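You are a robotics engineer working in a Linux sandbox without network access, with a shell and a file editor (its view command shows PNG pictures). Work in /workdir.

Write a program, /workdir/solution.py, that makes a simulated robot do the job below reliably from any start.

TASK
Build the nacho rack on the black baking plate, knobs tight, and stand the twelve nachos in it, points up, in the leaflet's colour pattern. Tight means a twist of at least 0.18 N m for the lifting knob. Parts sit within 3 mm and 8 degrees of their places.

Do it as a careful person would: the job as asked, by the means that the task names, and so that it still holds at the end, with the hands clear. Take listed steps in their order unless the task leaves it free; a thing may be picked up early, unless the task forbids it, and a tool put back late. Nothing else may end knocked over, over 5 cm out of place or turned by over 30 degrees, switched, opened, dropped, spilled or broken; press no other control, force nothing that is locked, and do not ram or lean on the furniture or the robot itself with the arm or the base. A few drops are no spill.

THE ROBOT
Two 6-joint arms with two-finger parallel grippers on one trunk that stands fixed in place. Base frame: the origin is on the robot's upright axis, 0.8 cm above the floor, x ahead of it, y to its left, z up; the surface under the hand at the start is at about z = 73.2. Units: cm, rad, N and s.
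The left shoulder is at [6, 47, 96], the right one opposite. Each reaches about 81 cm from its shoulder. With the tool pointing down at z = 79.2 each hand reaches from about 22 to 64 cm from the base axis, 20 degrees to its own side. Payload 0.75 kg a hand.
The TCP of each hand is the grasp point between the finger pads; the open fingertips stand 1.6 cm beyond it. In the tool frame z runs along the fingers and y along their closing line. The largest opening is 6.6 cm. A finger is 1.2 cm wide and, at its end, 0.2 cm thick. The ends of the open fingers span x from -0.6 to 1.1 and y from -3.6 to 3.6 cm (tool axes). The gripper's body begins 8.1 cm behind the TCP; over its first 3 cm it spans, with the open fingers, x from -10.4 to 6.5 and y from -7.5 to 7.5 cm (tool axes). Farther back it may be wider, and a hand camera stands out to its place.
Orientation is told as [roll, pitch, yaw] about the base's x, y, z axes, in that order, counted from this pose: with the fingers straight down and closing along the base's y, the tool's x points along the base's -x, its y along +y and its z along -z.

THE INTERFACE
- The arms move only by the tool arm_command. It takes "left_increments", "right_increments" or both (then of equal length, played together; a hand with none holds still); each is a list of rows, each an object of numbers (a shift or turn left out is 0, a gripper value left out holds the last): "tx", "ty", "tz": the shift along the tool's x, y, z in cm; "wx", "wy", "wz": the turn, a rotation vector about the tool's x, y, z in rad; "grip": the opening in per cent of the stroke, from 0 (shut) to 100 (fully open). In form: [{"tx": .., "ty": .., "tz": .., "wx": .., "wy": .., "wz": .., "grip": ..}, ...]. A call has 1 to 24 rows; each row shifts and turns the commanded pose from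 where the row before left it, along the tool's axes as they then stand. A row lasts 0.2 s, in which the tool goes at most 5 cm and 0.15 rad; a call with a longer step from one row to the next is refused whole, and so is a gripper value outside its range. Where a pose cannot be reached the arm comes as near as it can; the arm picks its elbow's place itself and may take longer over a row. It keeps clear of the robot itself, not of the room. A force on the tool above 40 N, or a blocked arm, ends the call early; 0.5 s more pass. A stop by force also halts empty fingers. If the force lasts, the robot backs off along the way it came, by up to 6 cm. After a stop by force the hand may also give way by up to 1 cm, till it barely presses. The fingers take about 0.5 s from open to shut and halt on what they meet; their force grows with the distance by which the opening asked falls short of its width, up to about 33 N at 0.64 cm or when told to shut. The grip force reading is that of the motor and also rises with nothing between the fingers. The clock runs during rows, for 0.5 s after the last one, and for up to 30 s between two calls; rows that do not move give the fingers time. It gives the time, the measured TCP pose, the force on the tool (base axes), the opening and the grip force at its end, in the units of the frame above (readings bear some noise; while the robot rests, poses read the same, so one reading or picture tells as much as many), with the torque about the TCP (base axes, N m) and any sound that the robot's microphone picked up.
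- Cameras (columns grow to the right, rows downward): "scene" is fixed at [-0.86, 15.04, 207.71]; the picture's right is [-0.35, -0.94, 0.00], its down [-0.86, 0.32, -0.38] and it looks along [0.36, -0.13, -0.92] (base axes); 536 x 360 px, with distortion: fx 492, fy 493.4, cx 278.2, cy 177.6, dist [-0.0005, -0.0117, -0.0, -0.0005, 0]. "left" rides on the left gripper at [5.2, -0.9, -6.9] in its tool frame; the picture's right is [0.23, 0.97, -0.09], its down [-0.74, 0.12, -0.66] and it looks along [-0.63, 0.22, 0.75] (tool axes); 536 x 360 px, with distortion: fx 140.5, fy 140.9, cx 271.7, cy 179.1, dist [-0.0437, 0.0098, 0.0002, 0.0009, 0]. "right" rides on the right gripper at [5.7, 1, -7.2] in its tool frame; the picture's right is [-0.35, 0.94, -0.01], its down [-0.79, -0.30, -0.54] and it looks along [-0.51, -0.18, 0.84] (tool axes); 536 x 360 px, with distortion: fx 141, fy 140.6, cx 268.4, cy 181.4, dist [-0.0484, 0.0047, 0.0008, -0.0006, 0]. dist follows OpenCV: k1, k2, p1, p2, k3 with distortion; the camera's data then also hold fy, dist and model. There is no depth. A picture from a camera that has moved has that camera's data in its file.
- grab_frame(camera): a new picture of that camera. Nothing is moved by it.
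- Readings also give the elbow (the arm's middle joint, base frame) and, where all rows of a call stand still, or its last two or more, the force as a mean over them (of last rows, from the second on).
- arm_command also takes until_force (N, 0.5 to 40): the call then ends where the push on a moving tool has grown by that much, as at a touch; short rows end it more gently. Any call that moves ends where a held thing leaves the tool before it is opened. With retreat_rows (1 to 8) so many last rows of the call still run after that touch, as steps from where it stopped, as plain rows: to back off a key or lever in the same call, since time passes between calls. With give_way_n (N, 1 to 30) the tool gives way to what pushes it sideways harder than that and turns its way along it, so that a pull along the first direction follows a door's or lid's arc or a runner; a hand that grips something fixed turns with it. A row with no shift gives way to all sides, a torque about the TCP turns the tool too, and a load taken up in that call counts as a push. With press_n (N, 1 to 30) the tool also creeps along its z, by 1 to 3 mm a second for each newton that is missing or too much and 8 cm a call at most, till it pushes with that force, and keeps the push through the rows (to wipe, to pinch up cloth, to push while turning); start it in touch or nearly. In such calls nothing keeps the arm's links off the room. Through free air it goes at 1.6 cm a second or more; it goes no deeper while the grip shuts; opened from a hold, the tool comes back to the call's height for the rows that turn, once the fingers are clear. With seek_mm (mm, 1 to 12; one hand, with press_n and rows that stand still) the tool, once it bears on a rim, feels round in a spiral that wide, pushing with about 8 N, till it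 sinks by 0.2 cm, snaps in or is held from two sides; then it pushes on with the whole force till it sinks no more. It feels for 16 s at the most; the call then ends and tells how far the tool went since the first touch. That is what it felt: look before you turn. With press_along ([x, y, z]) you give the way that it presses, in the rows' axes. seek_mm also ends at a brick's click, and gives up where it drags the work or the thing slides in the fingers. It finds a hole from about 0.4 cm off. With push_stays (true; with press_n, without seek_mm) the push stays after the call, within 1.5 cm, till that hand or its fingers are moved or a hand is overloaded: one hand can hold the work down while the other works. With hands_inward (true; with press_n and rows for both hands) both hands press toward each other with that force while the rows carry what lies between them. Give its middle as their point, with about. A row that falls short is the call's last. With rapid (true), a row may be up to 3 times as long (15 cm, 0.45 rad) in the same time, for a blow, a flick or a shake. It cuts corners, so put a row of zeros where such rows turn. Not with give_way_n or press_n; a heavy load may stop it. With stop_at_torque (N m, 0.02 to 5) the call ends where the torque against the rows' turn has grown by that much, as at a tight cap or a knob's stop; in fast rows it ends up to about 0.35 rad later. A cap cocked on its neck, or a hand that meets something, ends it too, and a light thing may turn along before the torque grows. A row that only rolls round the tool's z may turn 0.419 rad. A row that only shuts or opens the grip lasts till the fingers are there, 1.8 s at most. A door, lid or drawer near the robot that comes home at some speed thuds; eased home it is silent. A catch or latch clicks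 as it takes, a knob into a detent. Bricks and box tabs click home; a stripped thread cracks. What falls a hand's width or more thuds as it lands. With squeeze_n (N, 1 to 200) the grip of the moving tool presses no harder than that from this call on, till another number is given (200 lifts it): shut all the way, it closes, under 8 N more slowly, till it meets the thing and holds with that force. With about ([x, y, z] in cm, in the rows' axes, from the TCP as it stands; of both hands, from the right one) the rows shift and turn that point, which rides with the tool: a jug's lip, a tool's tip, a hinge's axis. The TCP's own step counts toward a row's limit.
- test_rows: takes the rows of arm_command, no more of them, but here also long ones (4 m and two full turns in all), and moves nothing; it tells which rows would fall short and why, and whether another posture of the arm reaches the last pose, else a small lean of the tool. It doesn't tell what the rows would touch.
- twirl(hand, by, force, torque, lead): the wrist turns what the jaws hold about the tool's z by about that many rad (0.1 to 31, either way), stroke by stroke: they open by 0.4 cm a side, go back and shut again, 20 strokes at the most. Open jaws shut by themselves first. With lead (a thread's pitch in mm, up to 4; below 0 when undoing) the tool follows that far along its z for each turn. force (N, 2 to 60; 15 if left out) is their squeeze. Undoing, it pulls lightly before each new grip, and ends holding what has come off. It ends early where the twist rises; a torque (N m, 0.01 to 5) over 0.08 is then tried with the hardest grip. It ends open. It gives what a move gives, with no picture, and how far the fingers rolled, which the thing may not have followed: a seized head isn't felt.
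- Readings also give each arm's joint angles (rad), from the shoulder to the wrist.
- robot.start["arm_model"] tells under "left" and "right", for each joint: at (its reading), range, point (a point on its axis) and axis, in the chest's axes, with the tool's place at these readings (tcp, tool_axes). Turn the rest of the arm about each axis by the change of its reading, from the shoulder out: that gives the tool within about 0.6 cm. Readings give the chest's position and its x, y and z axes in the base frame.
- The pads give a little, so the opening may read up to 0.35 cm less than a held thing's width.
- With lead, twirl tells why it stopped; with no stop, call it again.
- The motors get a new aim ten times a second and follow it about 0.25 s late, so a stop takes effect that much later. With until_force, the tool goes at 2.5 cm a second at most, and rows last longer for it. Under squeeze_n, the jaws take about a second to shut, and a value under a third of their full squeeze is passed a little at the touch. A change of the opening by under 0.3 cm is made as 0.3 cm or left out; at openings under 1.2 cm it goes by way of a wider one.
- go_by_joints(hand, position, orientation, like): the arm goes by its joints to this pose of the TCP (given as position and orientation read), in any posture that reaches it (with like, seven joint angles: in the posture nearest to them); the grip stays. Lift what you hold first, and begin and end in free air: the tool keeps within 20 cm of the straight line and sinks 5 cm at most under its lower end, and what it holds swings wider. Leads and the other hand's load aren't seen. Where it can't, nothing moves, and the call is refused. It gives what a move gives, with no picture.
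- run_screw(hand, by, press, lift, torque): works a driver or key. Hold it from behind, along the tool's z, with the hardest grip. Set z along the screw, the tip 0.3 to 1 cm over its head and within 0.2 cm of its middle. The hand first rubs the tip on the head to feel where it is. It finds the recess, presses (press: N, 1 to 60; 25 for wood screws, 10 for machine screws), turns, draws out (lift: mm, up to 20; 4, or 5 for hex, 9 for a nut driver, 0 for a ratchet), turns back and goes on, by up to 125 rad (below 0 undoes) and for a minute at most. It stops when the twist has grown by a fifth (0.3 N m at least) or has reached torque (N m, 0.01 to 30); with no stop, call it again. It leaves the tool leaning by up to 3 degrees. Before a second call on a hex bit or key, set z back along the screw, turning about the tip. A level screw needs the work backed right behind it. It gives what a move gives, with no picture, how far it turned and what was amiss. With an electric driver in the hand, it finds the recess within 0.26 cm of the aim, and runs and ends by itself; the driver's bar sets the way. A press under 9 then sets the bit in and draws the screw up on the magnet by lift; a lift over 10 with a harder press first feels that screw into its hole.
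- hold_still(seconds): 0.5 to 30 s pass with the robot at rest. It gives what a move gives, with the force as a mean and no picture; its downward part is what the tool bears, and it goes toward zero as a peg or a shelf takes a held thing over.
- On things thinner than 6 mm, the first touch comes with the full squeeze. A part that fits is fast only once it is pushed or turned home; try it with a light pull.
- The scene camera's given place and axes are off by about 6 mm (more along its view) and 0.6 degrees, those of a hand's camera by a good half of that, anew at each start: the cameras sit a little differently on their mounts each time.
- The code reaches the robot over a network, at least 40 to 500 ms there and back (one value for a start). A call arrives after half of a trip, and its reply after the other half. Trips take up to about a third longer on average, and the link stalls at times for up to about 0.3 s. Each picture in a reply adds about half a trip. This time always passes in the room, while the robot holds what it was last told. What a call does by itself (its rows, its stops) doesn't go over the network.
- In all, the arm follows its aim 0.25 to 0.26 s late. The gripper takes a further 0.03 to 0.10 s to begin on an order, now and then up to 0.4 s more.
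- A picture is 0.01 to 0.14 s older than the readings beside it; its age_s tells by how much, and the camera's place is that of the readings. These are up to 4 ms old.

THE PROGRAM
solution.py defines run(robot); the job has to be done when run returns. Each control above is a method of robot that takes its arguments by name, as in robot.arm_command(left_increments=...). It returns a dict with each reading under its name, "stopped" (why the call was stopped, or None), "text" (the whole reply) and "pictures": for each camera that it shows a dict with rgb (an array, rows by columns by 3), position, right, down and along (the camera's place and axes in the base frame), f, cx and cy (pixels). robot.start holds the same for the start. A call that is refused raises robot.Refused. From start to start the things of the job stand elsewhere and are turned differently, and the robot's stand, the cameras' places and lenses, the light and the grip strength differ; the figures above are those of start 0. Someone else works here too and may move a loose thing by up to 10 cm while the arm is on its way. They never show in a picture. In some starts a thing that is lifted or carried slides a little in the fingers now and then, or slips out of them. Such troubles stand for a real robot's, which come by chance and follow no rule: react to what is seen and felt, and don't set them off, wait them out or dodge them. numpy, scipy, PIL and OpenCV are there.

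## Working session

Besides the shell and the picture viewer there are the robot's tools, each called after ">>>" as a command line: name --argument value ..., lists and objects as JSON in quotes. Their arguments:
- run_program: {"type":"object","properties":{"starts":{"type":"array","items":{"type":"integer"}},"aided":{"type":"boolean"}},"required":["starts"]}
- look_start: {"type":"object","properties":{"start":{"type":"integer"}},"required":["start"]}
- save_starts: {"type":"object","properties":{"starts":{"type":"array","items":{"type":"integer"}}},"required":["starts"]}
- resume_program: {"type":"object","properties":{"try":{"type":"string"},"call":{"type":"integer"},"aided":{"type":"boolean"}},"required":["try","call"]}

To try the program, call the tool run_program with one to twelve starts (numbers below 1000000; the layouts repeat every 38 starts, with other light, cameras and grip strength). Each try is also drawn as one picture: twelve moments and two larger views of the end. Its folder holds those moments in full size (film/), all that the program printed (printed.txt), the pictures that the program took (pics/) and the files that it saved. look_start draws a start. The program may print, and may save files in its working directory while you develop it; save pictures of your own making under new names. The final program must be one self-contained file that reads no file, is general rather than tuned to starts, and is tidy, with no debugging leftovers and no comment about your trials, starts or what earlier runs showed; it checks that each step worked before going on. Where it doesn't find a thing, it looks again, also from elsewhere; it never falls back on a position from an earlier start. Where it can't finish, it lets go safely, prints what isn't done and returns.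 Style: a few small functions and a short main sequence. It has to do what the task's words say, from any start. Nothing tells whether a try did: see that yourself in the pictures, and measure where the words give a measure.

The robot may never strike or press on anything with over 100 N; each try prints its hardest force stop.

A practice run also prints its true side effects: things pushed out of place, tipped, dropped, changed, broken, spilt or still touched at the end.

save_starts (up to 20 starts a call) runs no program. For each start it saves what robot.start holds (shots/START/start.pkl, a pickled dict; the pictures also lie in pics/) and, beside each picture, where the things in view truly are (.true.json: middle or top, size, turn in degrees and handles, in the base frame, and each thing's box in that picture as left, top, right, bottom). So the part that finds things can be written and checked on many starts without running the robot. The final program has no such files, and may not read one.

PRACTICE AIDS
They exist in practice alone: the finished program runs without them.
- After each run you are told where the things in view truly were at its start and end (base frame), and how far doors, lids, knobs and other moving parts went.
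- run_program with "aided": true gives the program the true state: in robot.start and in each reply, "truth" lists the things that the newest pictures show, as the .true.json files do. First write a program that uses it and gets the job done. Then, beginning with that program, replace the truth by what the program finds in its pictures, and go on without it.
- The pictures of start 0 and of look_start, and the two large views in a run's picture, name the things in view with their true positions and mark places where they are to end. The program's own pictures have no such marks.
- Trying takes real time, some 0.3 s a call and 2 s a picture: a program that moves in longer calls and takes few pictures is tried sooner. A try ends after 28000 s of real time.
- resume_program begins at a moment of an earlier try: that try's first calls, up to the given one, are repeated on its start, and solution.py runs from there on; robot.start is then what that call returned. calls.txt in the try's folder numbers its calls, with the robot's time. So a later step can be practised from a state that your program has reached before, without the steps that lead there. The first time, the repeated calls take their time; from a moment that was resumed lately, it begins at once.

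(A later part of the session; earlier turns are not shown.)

```bash
cd /workdir && cat src/a_geometry.py src/b_shapes.py src/d_world.py
```

```text
"""Builds the nacho rack on the baking plate and loads it as the leaflet shows.

Edge models of the parts are matched in every picture. One Kalman filter holds the poses of
the parts together with the errors of the arms and cameras, so looking also calibrates.
Lengths are in cm, angles in rad, and poses are 4 x 4 matrices in the base frame.
"""
import collections
import functools
import itertools
import operator

import cv2
import numpy as np
from numpy.linalg import inv, norm
from scipy.optimize import linear_sum_assignment
from scipy.spatial import ConvexHull, cKDTree
from scipy.spatial.transform import Rotation

DEG = np.pi / 180


class Trouble(Exception):
    """A step did not work."""


# ---------------------------------------------------------------- poses

def shift(x=0.0, y=0.0, z=0.0):
    pose = np.eye(4)
    pose[:3, 3] = x, y, z
    return pose


def turn(x=0.0, y=0.0, z=0.0):
    pose = np.eye(4)
    pose[:3, :3] = cv2.Rodrigues(np.array([x, y, z], float))[0]
    return pose


def turns(axis, count):
    """Equal steps once round the x, y or z axis."""
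    return [turn(*np.eye(3)[axis] * k * 2 * np.pi / count) for k in range(count)]


def frame(step):
    return shift(*step[:3]) @ turn(*step[3:])


def step_of(pose):
    return np.r_[pose[:3, 3], Rotation.from_matrix(pose[:3, :3]).as_rotvec()]


def scaled(pose, size):
    return shift(*pose[:3, 3] * (size - 1)) @ pose


def apply(pose, points):
    return np.asarray(points) @ pose[:3, :3].T + pose[:3, 3]


def adjoint(pose):
    """Carries a small step in the pose's own axes over to the frame that the pose is given in."""
    axes = pose[:3, :3]
    matrix = np.zeros((6, 6))
    matrix[:3, :3] = matrix[3:, 3:] = axes
    matrix[:3, 3:] = np.cross(pose[:3, 3], axes.T).T
    return matrix


def yaw_of(pose):
    return np.arctan2(pose[1, 0], pose[0, 0])


def downward(x, y, z, yaw=0.0, pitch=0.0):
    """A pose of the tool with its fingers down. At yaw 0 its camera is on the side of -x; pitch lowers the camera."""
    return shift(x, y, z) @ turn(z=yaw * DEG) @ turn(y=(180 - pitch) * DEG)


def off_line(point, a, b):
    """The distance of a point from the stretch between a and b."""
    return norm(a + (b - a) * np.clip((point - a) @ (b - a) / ((b - a) @ (b - a) + 1e-9), 0, 1) - point)


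def grid(*axes):
    return np.array(list(itertools.product(*axes)), float)


def spread(xy, z, tilt, yaw):
    """Standard deviations of a pose, from cm and degrees."""
    return np.array([xy, xy, z, tilt * DEG, tilt * DEG, yaw * DEG])


# ---------------------------------------------------------------- the parts, at nominal size

END_FOR_END = turns(2, 2)


def box(half_x, half_y, low, high):
    return grid((-half_x, half_x), (-half_y, half_y), (low, high))


def oblong(x, y, half_x, half_y, z):
    return np.array([[x + i * half_x, y + j * half_y, z] for i, j in ((1, 1), (-1, 1), (-1, -1), (1, -1))])


def circle(x, radius, z, count=10):
    angle = np.arange(count) * 2 * np.pi / count
    radius = radius / np.cos(np.pi / count)
    return np.c_[x + radius * np.cos(angle), radius * np.sin(angle), np.full(count, z)]


def edge(a, b, face, other, room, step):
    """Rows of point, outward way, the face's normal, the next face's normal and the room to the next edge."""
    count = max(1, round(norm(b - a) / step))
    out = np.cross(b - a, face) / norm(b - a)
    return [np.r_[a + (b - a) * (i + 0.5) / count, out, face, other, room] for i in range(count)]


def rim(corners, room, step, up=(0, 0, 1)):
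    """The edges round an upper face, or round an opening in it where the corners run clockwise."""
    rows = []
    for a, b in zip(corners, np.roll(corners, -1, 0)):
        rows += edge(a, b, up, np.negative(up), room, min(step, max(norm(b - a) / 3, 0.3)))
    return rows


def is_rim(rows):
    return (rows[:, 6:9] * rows[:, 9:12]).sum(1) < -0.999


def outline(corners, room, step):
    """The edges of a convex body, each of which counts where it lies on the silhouette."""
    hull, rows = ConvexHull(corners), []
    for simplex, plane, neighbours in zip(hull.simplices, hull.equations, hull.neighbors):
        for k, other in enumerate(hull.equations[neighbours]):
            if plane[:3] @ other[:3] < 0.9999:
                a, b = corners[np.delete(simplex, k)]
                if np.cross(b - a, plane[:3]) @ (corners[simplex[k]] - a) > 0:
                    a, b = b, a
                rows += edge(a, b, plane[:3], other[:3], room, step)
    return rows


def moved_edges(pose, rows):
    rows = np.array(rows)
    rows[:, :12] = (rows[:, :12].reshape(-1, 3) @ pose[:3, :3].T).reshape(-1, 12)
    rows[:, :3] += pose[:3, 3]
    return rows


def surface(corners, step):
    """Points all over a convex body, about a step apart."""
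    points = []
    for a, b, c in corners[ConvexHull(corners).simplices]:
        shares = grid(*[np.linspace(0, 1, int(2 * norm(side) / step) + 2) for side in (b - a, c - a)])
        points.append(a + shares[shares.sum(1) < 1.001] @ [b - a, c - a])
    points = np.vstack([corners, *points])
    return np.vstack([corners, points[np.unique(np.round(points / step), axis=0, return_index=True)[1]]])


class Shape:
    """Convex bodies, edges to match, and a tint: the colour weights whose sum drops outward across an edge.

    Nachos are seen against all sorts of things, and their tint is simply their colour.
    `alike` lists the turns that leave the shape as it was, and `faces` the ways in which it can lie.
    """

    def __init__(self, name, bodies, edges=(), tint=(0, 0, 0), alike=END_FOR_END, scales=True):
        self.name, self.bodies, self.alike, self.scales = name, bodies, alike, scales
        self.surface = np.vstack([surface(body, 0.3 if scales else 0.6) for body in bodies])
        self.edges = np.array([np.r_[row, tint] for row in edges])
        self.planes = [np.unique(ConvexHull(body).equations.round(6), axis=0) for body in bodies]
        self.skins = [np.vstack([body, np.unique(np.array(outline(body, 1, 0.6))[:, :3].round(3), axis=0)])
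                      for body in bodies]
        self.corners = np.vstack(bodies)
        self.middle = (self.corners.min(0) + self.corners.max(0)) / 2
        self.radius = norm(self.corners - self.middle, axis=1).max()
        self.faces = [shift(z=-apply(roll, self.corners)[:, 2].min()) @ roll for roll in turns(0, 4)]

    def distance(self, points):
        """How far points lie outside the bodies, at least; below zero inside."""
        return np.min([(points @ planes[:, :3].T + planes[:, 3]).max(-1) for planes in self.planes], axis=0)


END, ROWS, COLUMNS = 9.9, (5.7, 1.9, -1.9, -5.7), (-5.9, 0.0, 5.9)
PLATE_TOP, RAIL_TOP, BAR_TOP, KNOB_TOP, NACHO_TOP, NACHO_MIDDLE = 0.7, 1.6, 0.8, 2.8, 4.4, 1.52
SHORT_PIN_TOP, LONG_PIN_TOP, STUD_TOP, SLOT_DEPTH = 1.75, 3.0, 4.3, 0.9
BOARD_SLOTS = [shift(x, y, 0.5) for x, y in grid((-3.6, 3.6), (-4, 0, 4))]


def plate_shape():
    body = np.vstack([box(11.5, 7.8, 0.32, 0.62), box(11.3, 7.6, 0.03, 0.73)])
    posts = [box(0.3, 0.3, PLATE_TOP, top) + (x, y, 0)
             for x in (-END, END) for y, top in ((ROWS[0], LONG_PIN_TOP), (0, STUD_TOP), (ROWS[3], LONG_PIN_TOP))]
    return Shape("plate", [body] + posts, outline(body, 3, 0.6), (0.6, -1.6, 0.5))


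def strip_shape(name, half, top, holes, slots, tint):
    rolls = [shift(z=top / 2) @ roll @ shift(z=-top / 2) for roll in turns(0, 4)]
    side, bottom = rim(oblong(0, 0, half, top / 2, top / 2 + 0.9), 0.6, 0.6), rim(oblong(0, 0, half, 0.9, top), 0.6, 0.6)
    bottom += [row for x, radius in holes for row in rim(circle(x, radius, top)[::-1], radius, 1)]
    upper = bottom + [row for x in slots for row in rim(oblong(x, 0, 2.7, 0.31, top)[::-1], 0.3, 0.9)]
    edges = np.vstack([moved_edges(roll, face) for roll, face in zip(rolls, (upper, side, bottom, side))])
    alike = [end @ roll for end in END_FOR_END for roll in (rolls[:1] if slots else rolls[::2])]
    return Shape(name, [box(half, 0.9, 0, top)], edges, tint, alike)


def knob_shape():
    head = np.vstack([circle(0, radius, z, 16) for radius, z in ((1.26, 1.6), (1.26, 2.62), (1.08, KNOB_TOP))])
    stem = np.vstack([circle(0, 0.645, z, 12) for z in (0, 1.6)])
    return Shape("knob", [head, stem], outline(head, 1, 0.3) + outline(stem, 1, 0.3), (0.45, -1, 0), turns(2, 12))


def board_shape():
    body = box(7.5, 6, 0, 1.5)
    return Shape("board", [body], rim(oblong(0, 0, 7.5, 6, 1.5), 2, 0.6), (1, -0.4, -0.3))


def nacho_shape(name, colour):
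    body = np.vstack([box(half, 0.11, z, z) for half, z in ((2.43, 0), (2.53, 0.17), (0.1, NACHO_TOP))])[::2]
    alike = [shift(z=NACHO_MIDDLE) @ spin @ end @ shift(z=-NACHO_MIDDLE) for spin in turns(1, 3) for end in END_FOR_END]
    return Shape(name, [body], outline(body, 1, 0.2), colour, alike)


def finger_shape(side):
    tip, middle, knuckle, root = (grid(x, side * np.array(y), [z]) for x, y, z in (
        ((-0.15, 0.83), (0, 0.17), 1.53), ((-1.24, 1.44), (0.3, 1.52), -1.5),
        ((-2.6, 3.3), (0.4, 2.9), -4.4), ((-3.7, 3.3), (0.5, 4.0), -8.1)))
    end = np.vstack([tip, middle])
    edges = [row for row in outline(end, 1, 0.15) if row[2] > -1.45]
    return Shape("finger", [end, np.vstack([middle, knuckle, root])], edges, (0, -1, 0), scales=False)


PLATE, KNOB, BOARD = plate_shape(), knob_shape(), board_shape()
RAIL = strip_shape("rail", 10.8, RAIL_TOP, ((-END, 0.29), (END, 0.29)), COLUMNS, (0.5, -0.1, 0.3))
BAR = strip_shape("bar", 6.8, BAR_TOP, ((ROWS[3], 0.29), (0, 0.34), (ROWS[0], 0.29)), (), (0.6, -0.5, 0.6))
NACHOS = RED, GREEN, YELLOW = (nacho_shape("red nacho", (0.7, 0.37, 0.34)), nacho_shape("green nacho", (0.53, 0.67, 0.32)),
                               nacho_shape("yellow nacho", (0.82, 0.76, 0.37)))
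FINGERS = {side: finger_shape(side) for side in (1, -1)}
PALM = Shape("palm", [box(3.4, 6, -20, -8.1)], scales=False)
HAND_ROOM = np.vstack([surface(body, 0.9) for body in (
    box(4.2, 8.3, -20, -7.5), box(9, 3.3, -12, -7.4) - (2, 0, 0), box(2, 3, -12, -5.8) + (5.5, 0, 0))])

# The middle and the width of each colour, as the logarithms of red / green, blue / green and brightness.
TABLE_COLOUR = (-0.23, -0.22, 0), (0.075, 0.09, 0.75)
RACK_COLOUR = (-0.1, -0.1, -0.1), (0.09, 0.11, 1.0)
COLOURS = {
    PLATE: ((-0.11, -0.08, -0.6), (0.1, 0.12, 0.38)),
    BOARD: ((0.11, -0.43, 0.08), (0.14, 0.2, 0.45)),
    RAIL: ((-0.1, -0.13, 0.38), (0.1, 0.12, 0.35)),
    BAR: ((-0.11, -0.09, 0.3), (0.095, 0.11, 0.55)),
    KNOB: ((0.78, -0.3, 0.15), (0.3, 0.4, 0.5)),
    RED: ((0.64, -0.02, -0.25), (0.27, 0.28, 0.6)),
    GREEN: ((-0.24, -0.69, -0.27), (0.13, 0.25, 0.65)),
    YELLOW: ((0.05, -0.66, -0.08), (0.135, 0.19, 0.7)),
}
# The same for what stands in a board's slot, taken against the board's own colour.
SLOT_COLOURS = {
    RED: ((0.51, 0.4, -0.56), (0.1, 0.14, 0.2)),
    GREEN: ((-0.33, -0.22, -0.61), (0.06, 0.08, 0.2)),
    YELLOW: ((-0.02, -0.21, -0.32), (0.07, 0.08, 0.2)),
    None: ((-0.03, 0.03, 0.02), (0.05, 0.06, 0.15)),
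}
COUNTS = dict(zip(COLOURS, (1, 2, 4, 2, 2, 4, 4, 4)))
ENOUGH = dict(zip(COLOURS, (0.62, 0.62, 0.78, 0.75, 0.75, 0.3, 0.3, 0.3)))  # The share of the edges that has to show.


# ---------------------------------------------------------------- the filter

class Node:
    """A frame whose place on its parent is estimated, with or without a shape. `fitted` marks a part in its seat."""

    def __init__(self, world, parent, local, doubt, shape=None):
        self.world, self.shape, self.joint = world, shape, np.eye(4)
        self.span = slice(6 * len(world.nodes), 6 * len(world.nodes) + 6)
        self.put(parent, local, doubt)

    @property
    def pose(self):
        return (self.parent.pose if self.parent else np.eye(4)) @ self.joint @ self.local

    @property
    def size(self):
        return self.world.scale if self.shape.scales else 1.0

    @property
    def middle(self):
        return apply(self.pose, self.shape.middle * self.size)

    @property
    def points(self):
        return apply(self.pose, self.shape.surface * self.size)

    @property
    def edges(self):
        """Its own edges and those of the rack's parts that are fitted on it."""
        parts = [part for part in self.parts if part.fitted and part.shape not in NACHOS]
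        return np.vstack([self.shape.edges] + [moved_edges(scaled(part.local, 1 / self.size), part.shape.edges) for part in parts])

    @property
    def parts(self):
        return [node for node in self.world.nodes if node.parent is self]

    @property
    def held(self):
        return self.parent.shape is PALM

    @property
    def upright(self):
        return max((self.pose @ alike)[2, 2] for alike in self.shape.alike) > 0.98

    @property
    def found(self):
        return self.shape not in COLOURS or self.parent is not None and self.parent.found

    def distance(self, points):
        return self.shape.distance(apply(inv(self.pose), points) / self.size) * self.size

    def lever(self, at):
        """How the filter's state moves this frame, as a step of the pose `at` fixed to it."""
        rows = self.parent.lever(at) if self.parent else np.zeros((6, len(self.world.covariance)))
        rows[:, self.span] = adjoint(inv(at) @ self.pose)
        return rows

    def put(self, parent, local, doubt):
        """Forgets where the frame was, and sets it on a parent."""
        self.parent, self.local, self.fitted = parent, local, False
        self.fade(np.zeros(6), doubt)

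    def fit(self, parent, local):
        self.put(parent, local, np.zeros(6))
        self.fitted = True

    def lose(self):
        self.put(None, np.eye(4), np.zeros(6))

    def fade(self, kept, doubt):
        """Keeps a share of each error and adds a fresh doubt."""
        covariance = self.world.covariance
        covariance[self.span] *= np.asarray(kept)[:, None]
        covariance[:, self.span] *= kept
        self.loosen(np.diag(np.square(doubt)))

    def loosen(self, covariance):
        self.world.covariance[self.span, self.span] += covariance


class Filter:
    """The joint estimate of all frames, with the parts' common scale as its last entry."""
    ROOM = 47

    def __init__(self):
        self.nodes, self.scale = [], 1.0
        self.covariance = np.diag(np.r_[np.zeros(6 * self.ROOM), 0.05 ** 2])

    def add(self, parent, local, doubt, shape=None):
        self.nodes.append(Node(self, parent, local, doubt, shape))
        return self.nodes[-1]

    def save(self):
        return self.scale, self.covariance.copy(), {node: node.local for node in self.nodes}

    def restore(self, saved):
        self.scale, self.covariance, places = saved
        for node, local in places.items():
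            node.local = local

    def relation(self, node, other):
        """How the state moves a node against another and changes its size, and the covariance of both."""
        pose = node.pose
        rows = np.vstack([node.lever(pose) - other.lever(pose), np.zeros(len(self.covariance))])
        rows[6, -1] = node.shape.scales
        return rows, rows @ self.covariance @ rows.T

    def update(self, rows, information, pull):
        cross = self.covariance @ rows.T
        gain = cross @ inv(np.eye(len(rows)) + information @ rows @ cross)
        self.covariance -= gain @ information @ cross.T
        self.covariance += (self.covariance.T - self.covariance) / 2
        change = gain @ pull
        self.scale += change[-1]
        for node in self.nodes:
            node.local = node.local @ frame(change[node.span])
```

```bash
cd /workdir && cat src/e_arm.py src/f_scene.py
```

```text
# ---------------------------------------------------------------- the arms

UPPER_ARM, FOREARM, WRIST = (5.955, 0, 30), 30, 19.97
STRETCH, SHOULDER_STOP = 60.3, 1.212
PLATFORM = 17.1, 84.8  # The arms keep clear of their platform, out to this x and up to this z.
BACKLASH, SAG = np.array([2, 14, 6, 3, 3, 3]) / 1000, np.array([0, 10, 0, 0, 0, 0]) / 1000
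JOINT_AXES, RELUCTANCE = (5, 4, 4, 5, 4, 5), (100, 50, 200, 100, 70, 70)
LEAST_TURN = np.array([1, 1.5, 3, 2, 2, 2]) / 1000
WOBBLE = spread(0.04, 0.04, 0.12, 0.12)


class Arm:
    """An arm's chain of frames, each with its estimated error, and its last readings."""

    def __init__(self, world, name, start):
        self.world, self.name, self.side = world, name, 1 if name == "left" else -1
        self.shoulder = np.array([6, 47 * self.side, 96.0])
        self.reading = self.command = self.told_pose(start)
        self.mount = inv(self.reading) @ camera_pose(start["pictures"][name])
        self.gain = np.float32(1)
        self.links = [world.add(None, shift(*self.shoulder), (0.6, 0.3, 0.3, 0.001, 0.001, 0.001))]
        for axis, doubt in zip(JOINT_AXES, (0.6, 0.6, 0.6, 1.5, 1.5, 3)):
            self.links.append(world.add(self.links[-1], np.eye(4), np.eye(6)[axis] * doubt * DEG))
        self.tool = world.add(self.links[-1], np.eye(4), WOBBLE, PALM)
        self.tool.joint = shift(z=WRIST)
        self.camera = world.add(self.tool, self.mount, spread(0.3, 0.3, 0.4, 0.4))
        self.fingers = [world.add(self.tool, np.eye(4), (0, 0.02, 0, 0, 0, 0), FINGERS[side]) for side in (1, -1)]
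        self.read(start)

    def told_pose(self, reply):
        pose = shift(*reply[self.name + "_position"])
        pose[:3, :3] = Rotation.from_euler("xyz", reply[self.name + "_orientation"]).as_matrix() * (-1, 1, -1)
        return pose

    def read(self, reply):
        self.force, self.moment = (np.array(reply[self.name + key]) for key in ("_ft_force", "_moment"))
        self.squeezing = reply[self.name + "_gripper_force"] > 5
        self.stand(self.told_pose(reply), reply[self.name + "_width"])

    def stand(self, reading, width):
        """Sets the chain to a reading. The tool's own small error is renewed the more, the farther it has moved."""
        kept = np.exp(-norm(step_of(inv(self.reading) @ reading) / (40, 40, 40, 2, 2, 2)))
        self.tool.local = frame(step_of(self.tool.local) * kept)
        self.tool.fade(np.full(6, kept), WOBBLE * np.sqrt(1 - kept ** 2))
        self.reading, self.width = reading, width
        for link, joint in zip(self.links[1:], self.joint_frames(self.angles(reading))):
            link.joint = joint
        for finger, side in zip(self.fingers, (1, -1)):
            finger.joint = shift(y=side * width / 2)

    @staticmethod
    def joint_frames(q):
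        return (turn(z=q[0]), turn(y=q[1]), shift(*UPPER_ARM) @ turn(y=q[2]),
                shift(z=FOREARM) @ turn(z=q[3]), turn(y=q[4]), turn(z=q[5]))

    def pose_of(self, angles):
        return np.linalg.multi_dot([shift(*self.shoulder), *self.joint_frames(angles), shift(z=WRIST)])

    def wrist(self, pose):
        return pose[:3, 3] - WRIST * pose[:3, 2] - self.shoulder

    def angles(self, pose):
        """The joint angles that give a pose, or that stretch toward it."""
        x, y, z = wrist = self.wrist(pose)
        upper, crook = norm(UPPER_ARM), np.arctan2(UPPER_ARM[0], UPPER_ARM[2])
        far = min(norm(wrist), upper + FOREARM - 0.05)
        rise = np.arccos((upper ** 2 + far ** 2 - FOREARM ** 2) / (2 * upper * far))
        bend = np.arccos((far ** 2 - upper ** 2 - FOREARM ** 2) / (2 * upper * FOREARM))
        q = np.arctan2(y, x), np.arctan2(np.hypot(x, y), z) - rise - crook, bend + crook
        m = (turn(z=q[0]) @ turn(y=q[1] + q[2])).T @ pose
        return np.r_[q, np.arctan2(m[1, 2], m[0, 2]), np.arccos(m[2, 2]), np.arctan2(m[2, 1], -m[2, 0])]

    def angles_for(self, pose):
        """The joint readings at which the tool truly has a pose."""
        angles = self.angles(pose)
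        for _ in range(3):
            chain = [joint @ link.local for joint, link in zip(self.joint_frames(angles), self.links[1:])]
            true = np.linalg.multi_dot([self.links[0].pose, *chain, self.tool.joint @ self.tool.local])
            angles = self.angles(self.pose_of(angles) @ inv(true) @ pose)
        return angles

    @property
    def load(self):
        return next((thing for thing in self.world.things if thing.parent is self.tool), None)

    @property
    def other(self):
        return self.world.arms[self.side > 0]

    @property
    def rolled(self):
        return self.angles(self.reading)[5]

    @property
    def slack(self):
        """How far each joint's command is ahead of the joint."""
        return self.angles(self.command) + SAG - self.angles(self.reading)

    def line(self, start, end, pace):
        """Poses on the straight way between two postures, with the wrist turning as its joints allow."""
        a, b = self.pose_of(start)[:3, 3], self.pose_of(end)[:3, 3]
        for count in itertools.count(int(norm(b - a) / pace) + 1):
            poses = [self.pose_of(angles) for angles in np.linspace(start, end, count + 1)]
            for pose, point in zip(poses, np.linspace(a, b, count + 1)):
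                pose[:3, 3] = point
            if all(norm(step_of(inv(p) @ q)[3:]) < 0.145 for p, q in zip(poses, poses[1:])):
                return poses[1:]

    def reachable(self, pose):
        """The nearest pose, turned the same way, that neither the stretched arm nor the shoulder's stop rules out."""
        wrist = self.wrist(pose)
        angles = self.angles(shift(*wrist * min(0, STRETCH / norm(wrist) - 1)) @ pose)
        angles[1] = min(angles[1], SHOULDER_STOP)
        return shift(*self.wrist(self.pose_of(angles)) - wrist) @ pose

    def rows(self, path):
        path = [self.reachable(pose) for pose in path]
        steps = [step_of(inv(a) @ b) for a, b in zip([self.command] + path, path)]
        self.command = path[-1]
        return [dict(zip(("tx", "ty", "tz", "wx", "wy", "wz"), step.round(6).tolist())) for step in steps]

    def route(self, poses, pace):
        """The commands that take the tool through true poses, with each joint's backlash taken up first."""
        stops = [self.angles(self.reading)] + [self.angles_for(pose) for pose in poses]
        slack, path = self.slack.clip(-BACKLASH, BACKLASH), []
        for start, end in zip(stops, stops[1:]):
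            slack = np.where(abs(end - start) > 0.0005, np.sign(end - start) * BACKLASH, slack)
            path += self.line(self.angles((path or [self.command])[-1]), start + slack - SAG, 4)
            path += self.line(start + slack - SAG, end + slack - SAG, pace)
        return path + path[-1:]

    def anchor(self, before):
        """Joints that have turned freely have their backlash taken up, which tells where the command now stands."""
        after = self.angles(self.reading)
        slack = np.where(abs(after - before) > 0.0035, np.sign(after - before), self.slack).clip(-BACKLASH, BACKLASH)
        self.command = self.pose_of(after + slack - SAG)

    def move(self, *poses, pace=4.0):
        before = self.angles_for(poses[-2]) if len(poses) > 1 else self.angles(self.reading)
        self.world.drive({self: self.route(poses, pace)})
        self.anchor(before)

    def ease(self):
        """Takes the command back to where the arm is, so that it presses on nothing."""
        end = self.angles(self.reading) + self.slack.clip(-BACKLASH / 2, BACKLASH / 2) - SAG
        self.world.drive({self: self.line(self.angles(self.command), end, 4)})

    def send(self, rows, **options):
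        return self.world.call(self.world.robot.arm_command, **{self.name + "_increments": rows}, **options)

    def roll(self, angle, step, ahead=0.0, rests=0, **options):
        """Turns the tool about its own axis, and tells whether that was stopped."""
        count = int(abs(angle) / step) + 1
        stopped = self.send([{"wz": float(angle / count), "tz": ahead / count}] * count + [{}] * rests, **options)["stopped"]
        self.command = self.reading if stopped else self.command @ shift(z=ahead) @ turn(z=angle)
        return stopped

    def nudge(self, at, step, sharpness):
        """Moves a frame that rides with the tool by a small step. The shoulder, which sticks most, only sinks."""
        rows = self.tool.lever(at)
        rates = np.stack([rows[:, link.span][:, axis] for link, axis in zip(self.links[1:], JOINT_AXES)], 1)
        system = np.vstack([rates * sharpness[:, None], np.diag(RELUCTANCE)])
        way = np.linalg.lstsq(system, np.r_[step * sharpness, np.zeros(6)], rcond=None)[0]
        way[1] = max(way[1], 0)
        way /= max(1, abs(way).max() / 0.1)
        sense = np.sign(way) * (abs(way) > LEAST_TURN)
        way += sense * np.maximum(0.6 * BACKLASH - sense * self.slack, 0)
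        start = self.angles(self.command)
        self.world.drive({self: self.line(start, start + way, 1.5)})

    def grip(self, width, **options):
        self.send([{"grip": float(np.clip(width / 0.066, 0, 100))}], **options)


# ---------------------------------------------------------------- what lies on the table

IN_SLOT = (0.1, 0.03, 0.02, 2 * DEG, 0.3 * DEG, 0.7 * DEG)
IN_HAND = (0.08, 0.03, 0.08, 1 * DEG, 1 * DEG, 0.7 * DEG)
PLAY_LYING = np.diag(spread(0.7, 0, 0, 6) ** 2)
PLAY_SEATED = np.diag(spread(0.2, 0.3, 5, 3) ** 2)
PLAY_HELD = np.diag(np.square((0.5, 0.04, 0.4, 1.5 * DEG, 8 * DEG, 0.7 * DEG)))


class World(Filter):
    """The arms and the things, kept up to date from pictures."""

    def __init__(self, robot):
        super().__init__()
        self.robot, self.reply = robot, robot.start
        self.table = self.add(None, shift(z=74), (0, 0, 0.8, 0, 0, 0))
        self.arms = [Arm(self, name, robot.start) for name in ("left", "right")]
        self.plate, *_ = [self.add(None, np.eye(4), np.zeros(6), shape) for shape in COUNTS for _ in range(COUNTS[shape])]
        self.hills, self.homes = np.zeros(CELLS.shape[:2], np.float32), {}

    def call(self, control, **arguments):
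        self.reply = control(**arguments)
        self.refresh()
        return self.reply

    def refresh(self):
        """Puts the arms as they stand now."""
        for arm in self.arms:
            arm.read(self.reply)

    def drive(self, paths, **options):
        """Leads the arms' commands through lists of poses, all in the same time."""
        count = max(map(len, paths.values()))
        rows = {arm.name + "_increments": arm.rows([path[k * len(path) // count] for k in range(count)])
                for arm, path in paths.items()}
        for first in range(0, count, 24):
            part = {name: steps[first:first + 24] for name, steps in rows.items()}
            reply = self.call(self.robot.arm_command, **part, **options)
            stopped = reply["stopped"] or next((key for key in reply if "out of reach" in key), None)
            if stopped:
                for arm in paths:
                    arm.command = arm.reading
                raise Trouble(stopped)

    def shoot(self, arm):
        return View(arm, self.robot.grab_frame(camera=arm.name)["pictures"][arm.name])

    def look(self, arm, *keen):
        for thing in keen:
            thing.loosen(self.play(thing) / 1000)
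        arm.tool.loosen(np.diag(WOBBLE ** 2) / 10)
        view = self.shoot(arm)
        self.see(view, keen=keen)
        return view

    @property
    def level(self):
        return self.table.pose[2, 3]

    def all(self, *shapes):
        return [node for shape in shapes for node in self.nodes if node.shape is shape and node.found]

    def lost(self, *shapes):
        return [node for node in self.nodes if node.shape in shapes and not node.parent]

    @property
    def things(self):
        return self.all(*COLOURS)

    def play(self, thing):
        """The covariance of the ways in which a thing can come to shift."""
        if thing.held:
            carry = adjoint(inv(thing.local))
            return carry @ PLAY_HELD @ carry.T * thing.shape.scales
        return PLAY_LYING if thing.parent is self.table and thing.local[2, 2] > 0.9999 else PLAY_SEATED

    def see(self, view, things=None, keen=()):
        """Matches whatever has not yet been matched in a view; things in `keen` are sought more widely."""
        view.enter()
        fingers = view.arm.fingers if view.arm.width > 4 else []
        for node in fingers + (things or self.things):
            near = norm(node.middle - view.pose[:3, 3]) < min(50, 23 * node.shape.radius) and not node.fitted
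            if near and not (node in view.matches and view.matches[node].sound):
                view.matches[node] = self.track(view, node, node in keen)
                view.pose = view.arm.camera.pose

    def screen(self, view, node):
        """A function that tells which points of a node are hidden from a view."""
        eye, middle, bodies = view.pose[:3, 3], node.middle, []
        for other in self.nodes:
            if other.shape and other.found and off_line(other.middle, eye, middle) < other.shape.radius + node.shape.radius + 1:
                into = np.diag([1 / other.size] * 3 + [1]) @ inv(other.pose)
                own = other is node or other.fitted and other.parent is node
                bodies += [(into, planes + (0, 0, 0, 0.04 if own else -0.09)) for planes in other.shape.planes]

        def hidden(points, beyond=0.3):
            points = points + beyond * (eye - points) / norm(eye - points, axis=1)[:, None]
            return np.any([crossed(planes, apply(into, eye), apply(into, points)) for into, planes in bodies], axis=0)
        return hidden

    def track(self, view, node, keen):
        rows, sure = self.relation(node, view.arm.camera)
        play, hidden = np.pad(self.play(node), (0, 1)), self.screen(view, node)
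        match = Match(view, node, 2 * sure + 0.01 * play, hidden)
        if match.count and (keen or match.quality < 0.5):
            wide = Match(view, node, 2 * sure + play, hidden)
            if wide.quality > max(0.6, match.quality + 0.03) and wide.sound:
                match = wide
        if match.sound:
            if match.quality > 0.6 and match.evidence(sure + play) > match.evidence(sure) + 5:
                node.loosen(play[:6, :6])
            self.update(rows, match.information, match.pull)
        return match
```

```bash
cd /workdir && cat src/i_plan.py src/k_slide.py
```

```text
# ---------------------------------------------------------------- planning

REACH, HOVER, RELAY_COST = 59.9, 4.0, 3
Way = collections.namedtuple("Way", "cost thing arm grasp place")  # A way without a place leads to the other hand.
NO_WAY = Way(np.inf, None, None, None, None)
cost_of = operator.itemgetter(0)


class Place:
    """Where a thing is to sit on a parent, how far it is guided on its way down, and which way round it goes."""

    def __init__(self, parent, local, depth=0.0, way_round=np.eye(4)):
        self.parent, self.local, self.depth, self.way_round = parent, local, depth, way_round

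    @property
    def seat(self):
        return scaled(self.local, self.parent.size) if self.parent.shape else self.local

    @property
    def pose(self):
        return self.parent.pose @ self.seat

    def turns(self, thing):
        """The same place, in each of the ways round that are alike for a thing."""
        return [Place(self.parent, self.local, self.depth, self.way_round @ scaled(alike, thing.size))
                for alike in thing.shape.alike]

    def foot(self, thing):
        """The upright frame on a thing that is to come onto this place."""
        return thing.pose @ inv(self.way_round)

    def miss(self, thing):
        """How far any corner of a thing is from where it belongs."""
        corners = np.array([(0, 0, 0), (0, 0, KNOB_TOP)]) if thing.shape is KNOB else thing.shape.corners
        off = scaled(inv(self.pose) @ thing.pose, 1 / thing.size)
        return min(norm(apply(off @ alike, corners) - corners, axis=1).max() for alike in thing.shape.alike)

    def sitter(self, *shapes):
        return next((part for part in self.parent.parts if part.shape in shapes and part.fitted
                     and norm((part.local - self.seat)[:3, 3]) < 1), None)


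def grasp_at(x, y, low, yaw, pitch, lean=0):
    """A pose of the tool with its pads at a spot and its fingertips down to a height; a lean tips its closing line."""
    pose = downward(0, 0, 0, 0, pitch) @ shift(x=-0.27 * (pitch != 0), z=-1.0)
    pose = shift(z=-apply(pose, FINGERS[1].bodies[0])[:, 2].min()) @ pose
    return shift(x, y, low) @ turn(z=yaw * DEG) @ turn(x=lean * DEG) @ pose


def bites(shape, face):
    """How a shape that lies on one of its faces can be gripped, as a cost and the arguments of `grasp_at`."""
    spots, lows, yaw, pitches = [0], [(0, 0.5, 0)], 0, (0, -10, 10, -20, 20, -30, 30, 40, 50)
    y = apply(shape.faces[face], (0, 0, 2.2) if shape is KNOB else shape.middle)[1]
    if shape is RAIL:
        spots, lows = (-3, 0, 3, -6, -9, 6), lows + [(0.5, 0.8, lean) for lean in (10, -10, 19, -19, 26, -26) if not face]
    elif shape is BAR:
        spots, lows = (-2.5, 0, 2.5, -5.5, 5.5), {0: [(0, 0.2, 0), (3, 0.42, 10), (3, 0.42, -10)], 1: lows}.get(face, [])
    elif shape is KNOB:
        lows, yaw, pitches = lows if face else [(0, 0.8, 0)], 90, pitches + (-40, -50)
    elif face % 2:
        spots, lows, pitches = [0.15], [(0, 0.3, 0)], (0, 10, 20, 30)
    else:
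        lows = [] if face else [(0, 1.7, 0), (1.8, 2.3, 0), (3, 2.8, 0)]
    return [(cost + (pitch / 30) ** 2 + (max(abs(x + 1.5), 1.5) / 4) ** 2, (x, y, low, yaw, pitch, lean))
            for x, (cost, low, lean), pitch in itertools.product(spots, lows, pitches)]


@functools.lru_cache(None)
def grasps(shape, size, faces=range(4)):
    """The ways to hold a shape, best first, as pairs of a cost and a pose of the tool."""
    plain = [(cost, scaled(inv(shape.faces[face]), size) @ grasp_at(x, y * size, *rest))
             for face in faces for cost, (x, y, *rest) in bites(shape, face)]
    return sorted(((cost, scaled(alike, size) @ grasp) for cost, grasp in plain for alike in shape.alike), key=cost_of)


def suits(grasp, shape, place):
    """Parts go into their places only from a square grip, and a knob only from the tool's axis."""
    if shape is KNOB:
        return not place.depth or grasp[2, 2] < -0.997 and norm(grasp[:2, 3]) < 0.3
    return not place.depth or abs(grasp[1, 1]) > 0.99


def by_edges(thing, grasp):
    return thing.shape in NACHOS and abs(grasp[1, 1]) < 0.5


def thickness(thing, grasp):
    corners, line = thing.shape.corners * thing.size, grasp[:3, 1]
    return min(np.ptp(corners @ line), np.ptp(corners[:, abs(line).argmax()]))


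def opening(thing, grasp):
    return 2.2 if thickness(thing, grasp) < 0.6 else round(thickness(thing, grasp) + 1.6, 1)


def cells_of(points):
    index = np.int32((points[..., :2] - CELLS[0, 0, :2]) / CELL + 0.5).clip(0, np.array(CELLS.shape[:2]) - 1)
    return index[..., 0], index[..., 1]


def relief(world, without=()):
    """The heights of all that stands on the table, a little widened."""
    heights = world.hills.copy()
    for thing in world.things:
        if not (thing.held or thing in without):
            points = thing.points
            np.maximum.at(heights, cells_of(points), points[:, 2] - world.level)
    return cv2.dilate(heights, np.ones((3, 3))) + world.level


def clearance(heights, points):
    return (points[:, 2] - heights[cells_of(points)]).min()


@functools.lru_cache(50)
def hand_points(width):
    return np.vstack([HAND_ROOM] + [FINGERS[side].surface + (0, side * width / 2, 0) for side in (1, -1)])


def within_reach(arm, pose):
    wrist = arm.wrist(pose)
    return norm(wrist) < REACH + 1.5 and wrist[2] > -12


def strain(arm, pose, heights, width):
    """The cost of bringing a hand to a pose; infinite where it is out of reach or something is in the way."""
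    if not within_reach(arm, pose) or clearance(heights, apply(pose, hand_points(width))) < 0:
        return np.inf
    angles = arm.angles_for(pose)
    told = arm.pose_of(angles)
    far = norm(arm.wrist(told) + (0, 0, 2))
    if far > REACH or far < 22 or angles[1] > 1.2 or not 0.35 < angles[4] < 2.1 or abs(angles[3::2]).max() > 2.9:
        return np.inf
    if told[0, 3] < 40 and (apply(told, hand_points(width))[:, ::2] < PLATFORM).all(1).any():
        return np.inf
    return (max(far - 57, 0) / 3) ** 2 + 0.05 * angles[5] ** 2 + 0.3 * angles[3] ** 2


def holds_at(world, thing, pose, heights):
    """The ways in which a thing could be taken at a pose, as cost, arm and grasp, best first."""
    holds = []
    for arm in world.arms:
        ways = ((cost + 8 * abs(pose[2] @ grasp[:, 1]) + strain(arm, pose @ grasp, heights, opening(thing, grasp)), arm, grasp)
                for cost, grasp in grasps(thing.shape, round(thing.size, 2)) if within_reach(arm, pose @ grasp))
        holds += itertools.islice((way for way in ways if way[0] < np.inf), 60)
    return sorted(holds, key=cost_of)


def holds_of(world, thing):
    held = [(0, arm, inv(thing.local)) for arm in world.arms if arm.load is thing]
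    return held or holds_at(world, thing, thing.pose, relief(world, [thing]))


def best_way(thing, holds, place, heights):
    """The cheapest way to set a thing on a place with one of some holds."""
    best, choices = NO_WAY, [(turned, turned.pose @ turned.way_round) for turned in place.turns(thing)]
    for (cost, arm, grasp), (turned, pose) in itertools.product(holds, choices):
        if cost < best.cost and suits(grasp, thing.shape, place) and within_reach(arm, pose @ grasp):
            cost += strain(arm, pose @ grasp, heights, opening(thing, grasp))
            best = min(best, Way(cost, thing, arm, grasp, turned), key=cost_of)
    return best


def free_spots(world, thing, kept_free=np.False_, face=0):
    """Places on the table with room for a thing, the nearest to it and to the middle of the work first."""
    free = np.uint8((relief(world, [thing]) < world.level + 0.1) & world.surface & ~kept_free)
    room, lying = cv2.distanceTransform(free, cv2.DIST_L2, 3) * CELL, scaled(thing.shape.faces[face], thing.size)
    spots = grid(np.arange(24, 62, 2.0), np.arange(-44, 45, 2.0), [0])
    border, found = apply(lying, np.vstack(thing.shape.skins)[::3] * thing.size), []
    for yaw in [-90 * DEG] if thing.shape is KNOB else np.arange(0, 360 if face else 180, 15) * DEG:
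        least = room[cells_of(spots[:, None] + apply(turn(z=yaw), border))].min(1)
        cost = norm(spots - thing.middle * (1, 1, 0), axis=1) / 2 + norm(spots - (36, 0, 0), axis=1) - 6 * least.clip(0, 4)
        found += [(cost[k], *spots[k], yaw) for k in np.flatnonzero(least > 1.5)]
    chosen = []
    for _, *spot, yaw in sorted(found):
        if all(norm(place.local[:3, 3] - spot) > 5 for place in chosen):
            chosen.append(Place(world.table, shift(*spot) @ turn(z=yaw), 0, lying))
            yield chosen[-1]


def free_slots(world, but_for=None):
    """The empty slots in the rack, from the near row on and but for those of one colour, and those in the boards."""
    places = [place for shape, place in nacho_places(world)[::-1] if shape is not but_for and len(world.plate.parts) > 3]
    places += [Place(board, slot, 1.0) for board in world.all(BOARD) for slot in BOARD_SLOTS]
    return [place for place in places if not place.sitter(*NACHOS)]


def way_aside(world, thing, kept_free=np.False_):
    """The best way to lay a thing somewhere on the table, upright if it can be, from where it is easy to take again."""
    holds, heights, best = holds_of(world, thing), relief(world, [thing]), NO_WAY
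    for face in (0, 1, 3, 2):
        for k, spot in enumerate(itertools.islice(free_spots(world, thing, kept_free, face), 20 * (best is NO_WAY))):
            way = best_way(thing, holds, spot, heights)
            if way.cost + 0.2 * k < best.cost:
                again = holds_at(world, thing, shift(x=-0.7) @ spot.pose @ spot.way_round, heights) + [(9,)]
                best = min(best, way._replace(cost=way.cost + 0.2 * k + 2 * again[0][0]), key=cost_of)
    return best


def offer(giver, hold, grasp, widths):
    """The cost and the pose at which a thing is easiest to hold for both hands at once."""
    across = (grasp - hold)[:3, 2] * giver.side
    halfway = across / norm(across) + (0, 1, 0)
    centred = turn(*halfway * np.pi / norm(halfway)) @ shift(*-(hold + grasp)[:3, 3] / 2)
    middle, heights = shift(36, 0, giver.world.level + 18), relief(giver.world) + 2
    poses = [middle @ turn(*lean) @ spin @ centred for lean in grid((-0.3, 0, 0.3), [0], (-0.4, 0, 0.4)) for spin in turns(1, 16)]
    return min(((strain(giver, pose @ hold, heights, widths[0]) + strain(giver.other, pose @ grasp, heights, widths[1]), pose)
                for pose in poses), key=cost_of)


def meeting(giver, thing, hold):
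    """The cost, the thing's pose and the grasp with which the other hand can take over a thing by its top."""
    width, meetings = opening(thing, hold), [(np.inf, None, None)]
    hand = cKDTree(apply(hold, np.vstack([hand_points(thickness(thing, hold)), hand_points(width)])))
    for cost, grasp in grasps(thing.shape, round(thing.size, 2), (0,)):
        if len(meetings) < 5 and grasp[:3, 2] @ hold[:3, 2] < 0.5 and abs(grasp[2, 1]) < 0.1:
            gap = hand.query(apply(grasp, hand_points(opening(thing, grasp))), distance_upper_bound=2)[0].min()
            if gap > 0.55:
                effort, pose = offer(giver, hold, grasp, (width, opening(thing, grasp)))
                meetings.append((cost + effort + 2 / gap, pose, grasp))
    return min(meetings, key=cost_of)


def way_to(world, thing, places, relayed):
    """The best way for a thing to one of some places, or else its first leg, to where the thing can be taken anew."""
    holds, heights = holds_of(world, thing), relief(world, [thing])
    places = [place for place in places if place.miss(thing) < 1] or places
    best = min((best_way(thing, holds, place, heights) for place in places), key=cost_of)
    stops = free_slots(world, thing.shape) if thing.shape in NACHOS else free_spots(world, thing)
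    for stop in itertools.islice(stops, 24 if relayed and holds else 0):
        leg = best_way(thing, holds, stop, heights)
        cost = leg.cost + RELAY_COST * (1 + (stop.parent.shape is BOARD))
        if cost + 0.5 < best.cost:
            again = holds_at(world, thing, stop.pose, heights)
            cost += min(best_way(thing, again, place, heights).cost for place in places)
            best = min(best, leg._replace(cost=cost), key=cost_of)
    if relayed and best is NO_WAY and not thing.upright:
        ways = [Way(cost + meeting(arm, thing, hold)[0], thing, arm, hold, None) for cost, arm, hold in holds[:6]]
        aside = way_aside(world, thing)
        best = min([best, *ways, aside._replace(cost=aside.cost + 20)], key=cost_of)
    return best


# ---------------------------------------------------------------- bringing the plate and the boards within reach

def between(start, end, count):
    """Poses on the way between two that differ by a shift and a turn about the upright."""
    way, angle = end[:3, 3] - start[:3, 3], yaw_of(end @ inv(start))
    return [shift(*(start[:3, 3] + share * way)) @ turn(z=share * angle) @ shift(*-start[:3, 3]) @ start
            for share in np.linspace(0, 1, count + 1)[1:]]


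def swept(thing, goal, margin):
    """The cells that a thing passes over as it slides to a goal."""
    corners = thing.shape.bodies[0] * thing.size
    corners = corners + np.sign(corners) * (margin, margin, 0)
    cells = np.transpose(cells_of(np.vstack([apply(pose, corners) for pose in [thing.pose] + between(thing.pose, goal, 2)])))
    return cv2.fillConvexPoly(np.zeros(CELLS.shape[:2], np.uint8), cv2.convexHull(np.int32(cells[:, ::-1])), 1) > 0


def wrist_gaps(world, poses, lean):
    """For each arm and each of some upright poses: how far out the wrist is when the hand leans in their plane."""
    wrists = np.array(poses) @ [(WRIST * np.sin(lean), -WRIST * np.sin(lean)), (0, 0), (22, 22), (1, 1)]
    return np.array([norm(wrists[:, :3] - arm.shoulder[:, None], axis=1).min(1) for arm in world.arms])


def berths(world, thing, unreach, movable=()):
    """Poses to slide a thing to, best first: within reach, on the table, and with little in the way."""
    room = cv2.distanceTransform(np.uint8(relief(world, [thing, *thing.parts, *movable]) < world.level + 0.1), cv2.DIST_L2, 3) * CELL
    inland = cv2.distanceTransform(world.surface, cv2.DIST_L2, 3) * CELL
    border, start, found = thing.shape.skins[0][::2] * thing.size, thing.pose, []
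    loose = [(0.7, cells_of(other.points[::9])) for other in movable]
    loose += [(20, cells_of(nacho.points)) for nacho in world.all(*NACHOS) if nacho.parent is world.table]
    goals = [(shift(x, y) @ start @ turn(z=yaw * DEG), np.hypot(x, y) / 12 + abs(yaw) / 25)
             for x, y, yaw in grid(np.arange(-24, 7, 1.5), range(-16, 17, 2), range(-30, 31, 15))]
    for cost, goal in sorted(((cost + unreach(goal), goal) for goal, cost in goals), key=cost_of)[:500]:
        squeeze = [(1 - room[cells_of(apply(pose, border))]).clip(0) ** 2 for pose in between(start, goal, 6)]
        lane = swept(thing, goal, 1.2)
        cost += 0.15 * np.sum(squeeze) + 0.3 * (inland[cells_of(apply(goal, border))] < 0.5).sum()
        found.append((cost + sum(price * lane[cells].any() for price, cells in loose), goal))
    return [goal for _, goal in sorted(found, key=cost_of)]


def best_handle(arm, thing, goal, handles, heights, width):
    """Of pairs of a cost and a pose on a thing, the one that is easiest for an arm all the way to a goal."""
    best = np.inf, None
    for cost, handle in handles:
        rolls = []
        for pose in (thing.pose, goal):
            if cost < best[0]:
                cost += strain(arm, pose @ handle, heights, width)
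                rolls.append(arm.angles(pose @ handle)[5])
        if cost < best[0] and np.ptp(rolls) < 2:
            best = cost, handle
    return best


def clear_lane(world, thing, goal):
    """Lays aside the small parts that a sliding thing would meet."""
    lane = swept(thing, goal, 1.2)
    for other in world.all(KNOB, BAR, RAIL):
        if other.parent is world.table and lane[cells_of(other.points)].any():
            lay_aside(world, other, lane)


def plate_handles(world, goal, width):
    """For each arm a pose on a post or knob, one at each end of the plate."""
    plate, choices = world.plate, []
    heights = relief(world, [plate] + [part for part in plate.parts if part.shape is KNOB])
    for arm, x in itertools.product(world.arms, (-END, END)):
        stacked = sum(part.shape in (BAR, KNOB) and part.local[0, 3] * x > 0 for part in plate.parts)
        for y in [0] if stacked else (ROWS[0], 0, ROWS[3]):
            spot = np.multiply((x, y, 2.0 + 1.3 * stacked), plate.size)
            handles = [((pitch / 40) ** 2 + abs(y) / 10, grasp_at(*spot, yaw * arm.side - yaw_of(plate.pose) / DEG, pitch))
                       for pitch, yaw in grid((0, 20, 30, 40, 50), range(-90, -19, 15))]
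            cost, handle = best_handle(arm, plate, goal, handles, heights, width)
            choices.append((cost - 0.1 * arm.side * apply(plate.pose, spot)[1], arm, x, handle))
    pairs = [(a[0] + b[0], {a[1]: a[3], b[1]: b[3]}) for a, b in itertools.combinations(choices, 2)
             if a[1] is not b[1] and a[2] != b[2]]
    cost, handles = min(pairs, key=cost_of)
    if cost == np.inf:
        raise Trouble("the plate is out of reach")
    return handles


def draw_plate(world, plate, goal):
    """Takes the plate with both hands and draws it over the table."""
    width = 4.2 if any(part.shape is KNOB for part in plate.parts) else 2.0
    handles = plate_handles(world, goal, width)
    for arm, handle in handles.items():
        arm.grip(width)
        reach_for(arm, plate, handle)
    for arm in handles:
        arm.grip(0, squeeze_n=200)
        trace("post", arm.width)
        if arm.width < 0.2:
            raise Trouble(f"the {arm.name} hand has missed the plate's post")
    way = between(plate.pose, goal, 2)
    attempt(world, lambda _: world.drive({arm: arm.route([pose @ handle for pose in way], 0.7) for arm, handle in handles.items()}))
    trace("drawn", [(arm.force, step_of(inv(goal) @ arm.tool.pose @ inv(handle))) for arm, handle in handles.items()])
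    lay_on_table(plate, np.average([arm.tool.pose @ inv(handle) for arm, handle in handles.items()], axis=0,
                                   weights=[arm.width + 0.01 for arm in handles]), 0.5)
    world.drive({arm: arm.route([arm.tool.pose], 1) for arm in handles})
    for arm in handles:
        arm.grip(width + 0.5)
    world.drive({arm: arm.route([shift(z=9) @ arm.tool.pose], 2) for arm in handles})
    for arm in handles:
        arm.grip(6.6)
        check_present(arm, plate)


def fetch_plate(world):
    """Brings the plate to where the hands reach all its slots."""
    plate = world.plate
    slots = np.array([place.seat for _, place in nacho_places(world)])

    def unreach(pose):
        gaps = wrist_gaps(world, pose @ slots, 30 * DEG)
        too_far, too_near = (gaps.min(0) - 56).clip(0).sum(), (28 - (pose @ slots)[:, 0, 3]).clip(0).sum()
        return 0.25 * (gaps - 58).clip(0, 1.5).sum() + 2 * (too_far + too_near) + 3 * max(gaps.max(0).min() - 57, 0)

    for _ in range(5):
        goal = berths(world, plate, unreach, [thing for thing in world.all(RAIL, BAR, KNOB) if thing.parent is world.table])[0]
        trace("PLATE", plate.pose[:3, 3], goal[:3, 3], yaw_of(goal) / DEG, unreach(plate.pose), unreach(goal))
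        if unreach(plate.pose) < unreach(goal) + 2.5:
            return
        clear_lane(world, plate, goal)
        draw_plate(world, plate, goal)


def slide(world, thing, goal):
    """Presses both fingertips on a flat thing and slides it over the table."""
    here, there, top = relief(world), relief(world, [thing, *thing.parts]), 2 * thing.shape.middle[2] * thing.size
    hand, tips = hand_points(5.0), grid([0.3], (-2.5, 2.5), [2])
    handles = [((pitch / 30) ** 2 + np.hypot(x, y) / 2, grasp_at(x, y, top + 0.2, yaw, pitch))
               for x, y, yaw, pitch in grid((-3, 0, 3), (-2, 0, 2), range(0, 360, 30), (0, 15, 30))]
    handles = sorted(((cost, handle) for cost, handle in handles if clearance(here, apply(thing.pose @ handle, hand)) > 0
                      and thing.distance(apply(thing.pose @ handle, tips)).max() < 0), key=cost_of)
    (cost, handle), arm = min(((best_handle(arm, thing, goal, handles, there, 5.0), arm) for arm in world.arms),
                              key=lambda choice: choice[0][0])
    if cost == np.inf:
        raise Trouble(f"a {thing.shape.name} is out of reach")
    trace("SLIDE", thing.pose[:3, 3], goal[:3, 3], yaw_of(goal @ inv(thing.pose)) / DEG, cost, handle[:3])
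    make_way(world, arm)
    arm.grip(5.0)
    reach_for(arm, thing, handle)
    press = dict(press_n=5, press_along=(-arm.tool.pose[2, :3]).tolist())
    lead = shift(*(goal - thing.pose)[:2, 3] * 1.3 / max(1, norm((goal - thing.pose)[:2, 3])))
    way = arm.route([pose @ handle for pose in between(thing.pose, lead @ goal, 2)], 0.9)
    world.drive({arm: [arm.command] * 4 + way}, **press)
    trace("slid", arm.force, step_of(inv(goal) @ arm.tool.pose @ inv(handle)))
    lay_on_table(thing, arm.tool.pose @ inv(handle), 1)
    arm.move(shift(z=9) @ arm.tool.pose, pace=1.5)
    check_present(arm, thing)
    trace("slid to", step_of(inv(goal) @ thing.pose))


def fetch_strip(world, strip):
    """Slides a rail or bar to where it can be gripped, mostly lengthwise so that it does not roll."""
    def unreach(pose):
        along, across = abs(inv(strip.pose) @ pose)[:2, 3]
        return max(25 - pose[0, 3], 0) + max(wrist_gaps(world, [pose], 0).min() - 57, 0) + max(across - 0.6 * along, 0)

    slide(world, strip, berths(world, strip, unreach)[0])


def fetch_board(world, board):
    """Slides a board nearer if any of its nachos is out of reach."""
    slots = np.array([nacho.local for nacho in board.parts])

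    def unreach(pose):
        return ((wrist_gaps(world, pose @ slots, 25 * DEG).min(0) - 57.5).clip(0) ** 2).sum()

    if len(slots) and wrist_gaps(world, board.pose @ slots, 25 * DEG).min(0).max() > 58.7:
        goal = berths(world, board, unreach)[0]
        if unreach(goal) < unreach(board.pose) - 0.5:
            world.homes.setdefault(board, board.pose)
            slide(world, board, goal)


def strayed_boards(world):
    """The boards that are still away from where they stood, the last moved first."""
    return [board for board, home in list(world.homes.items())[::-1] if board.found
            and (norm((board.pose - home)[:2, 3]) > 3 or abs(np.sin(yaw_of(board.pose @ inv(home)))) > 0.33)]
```

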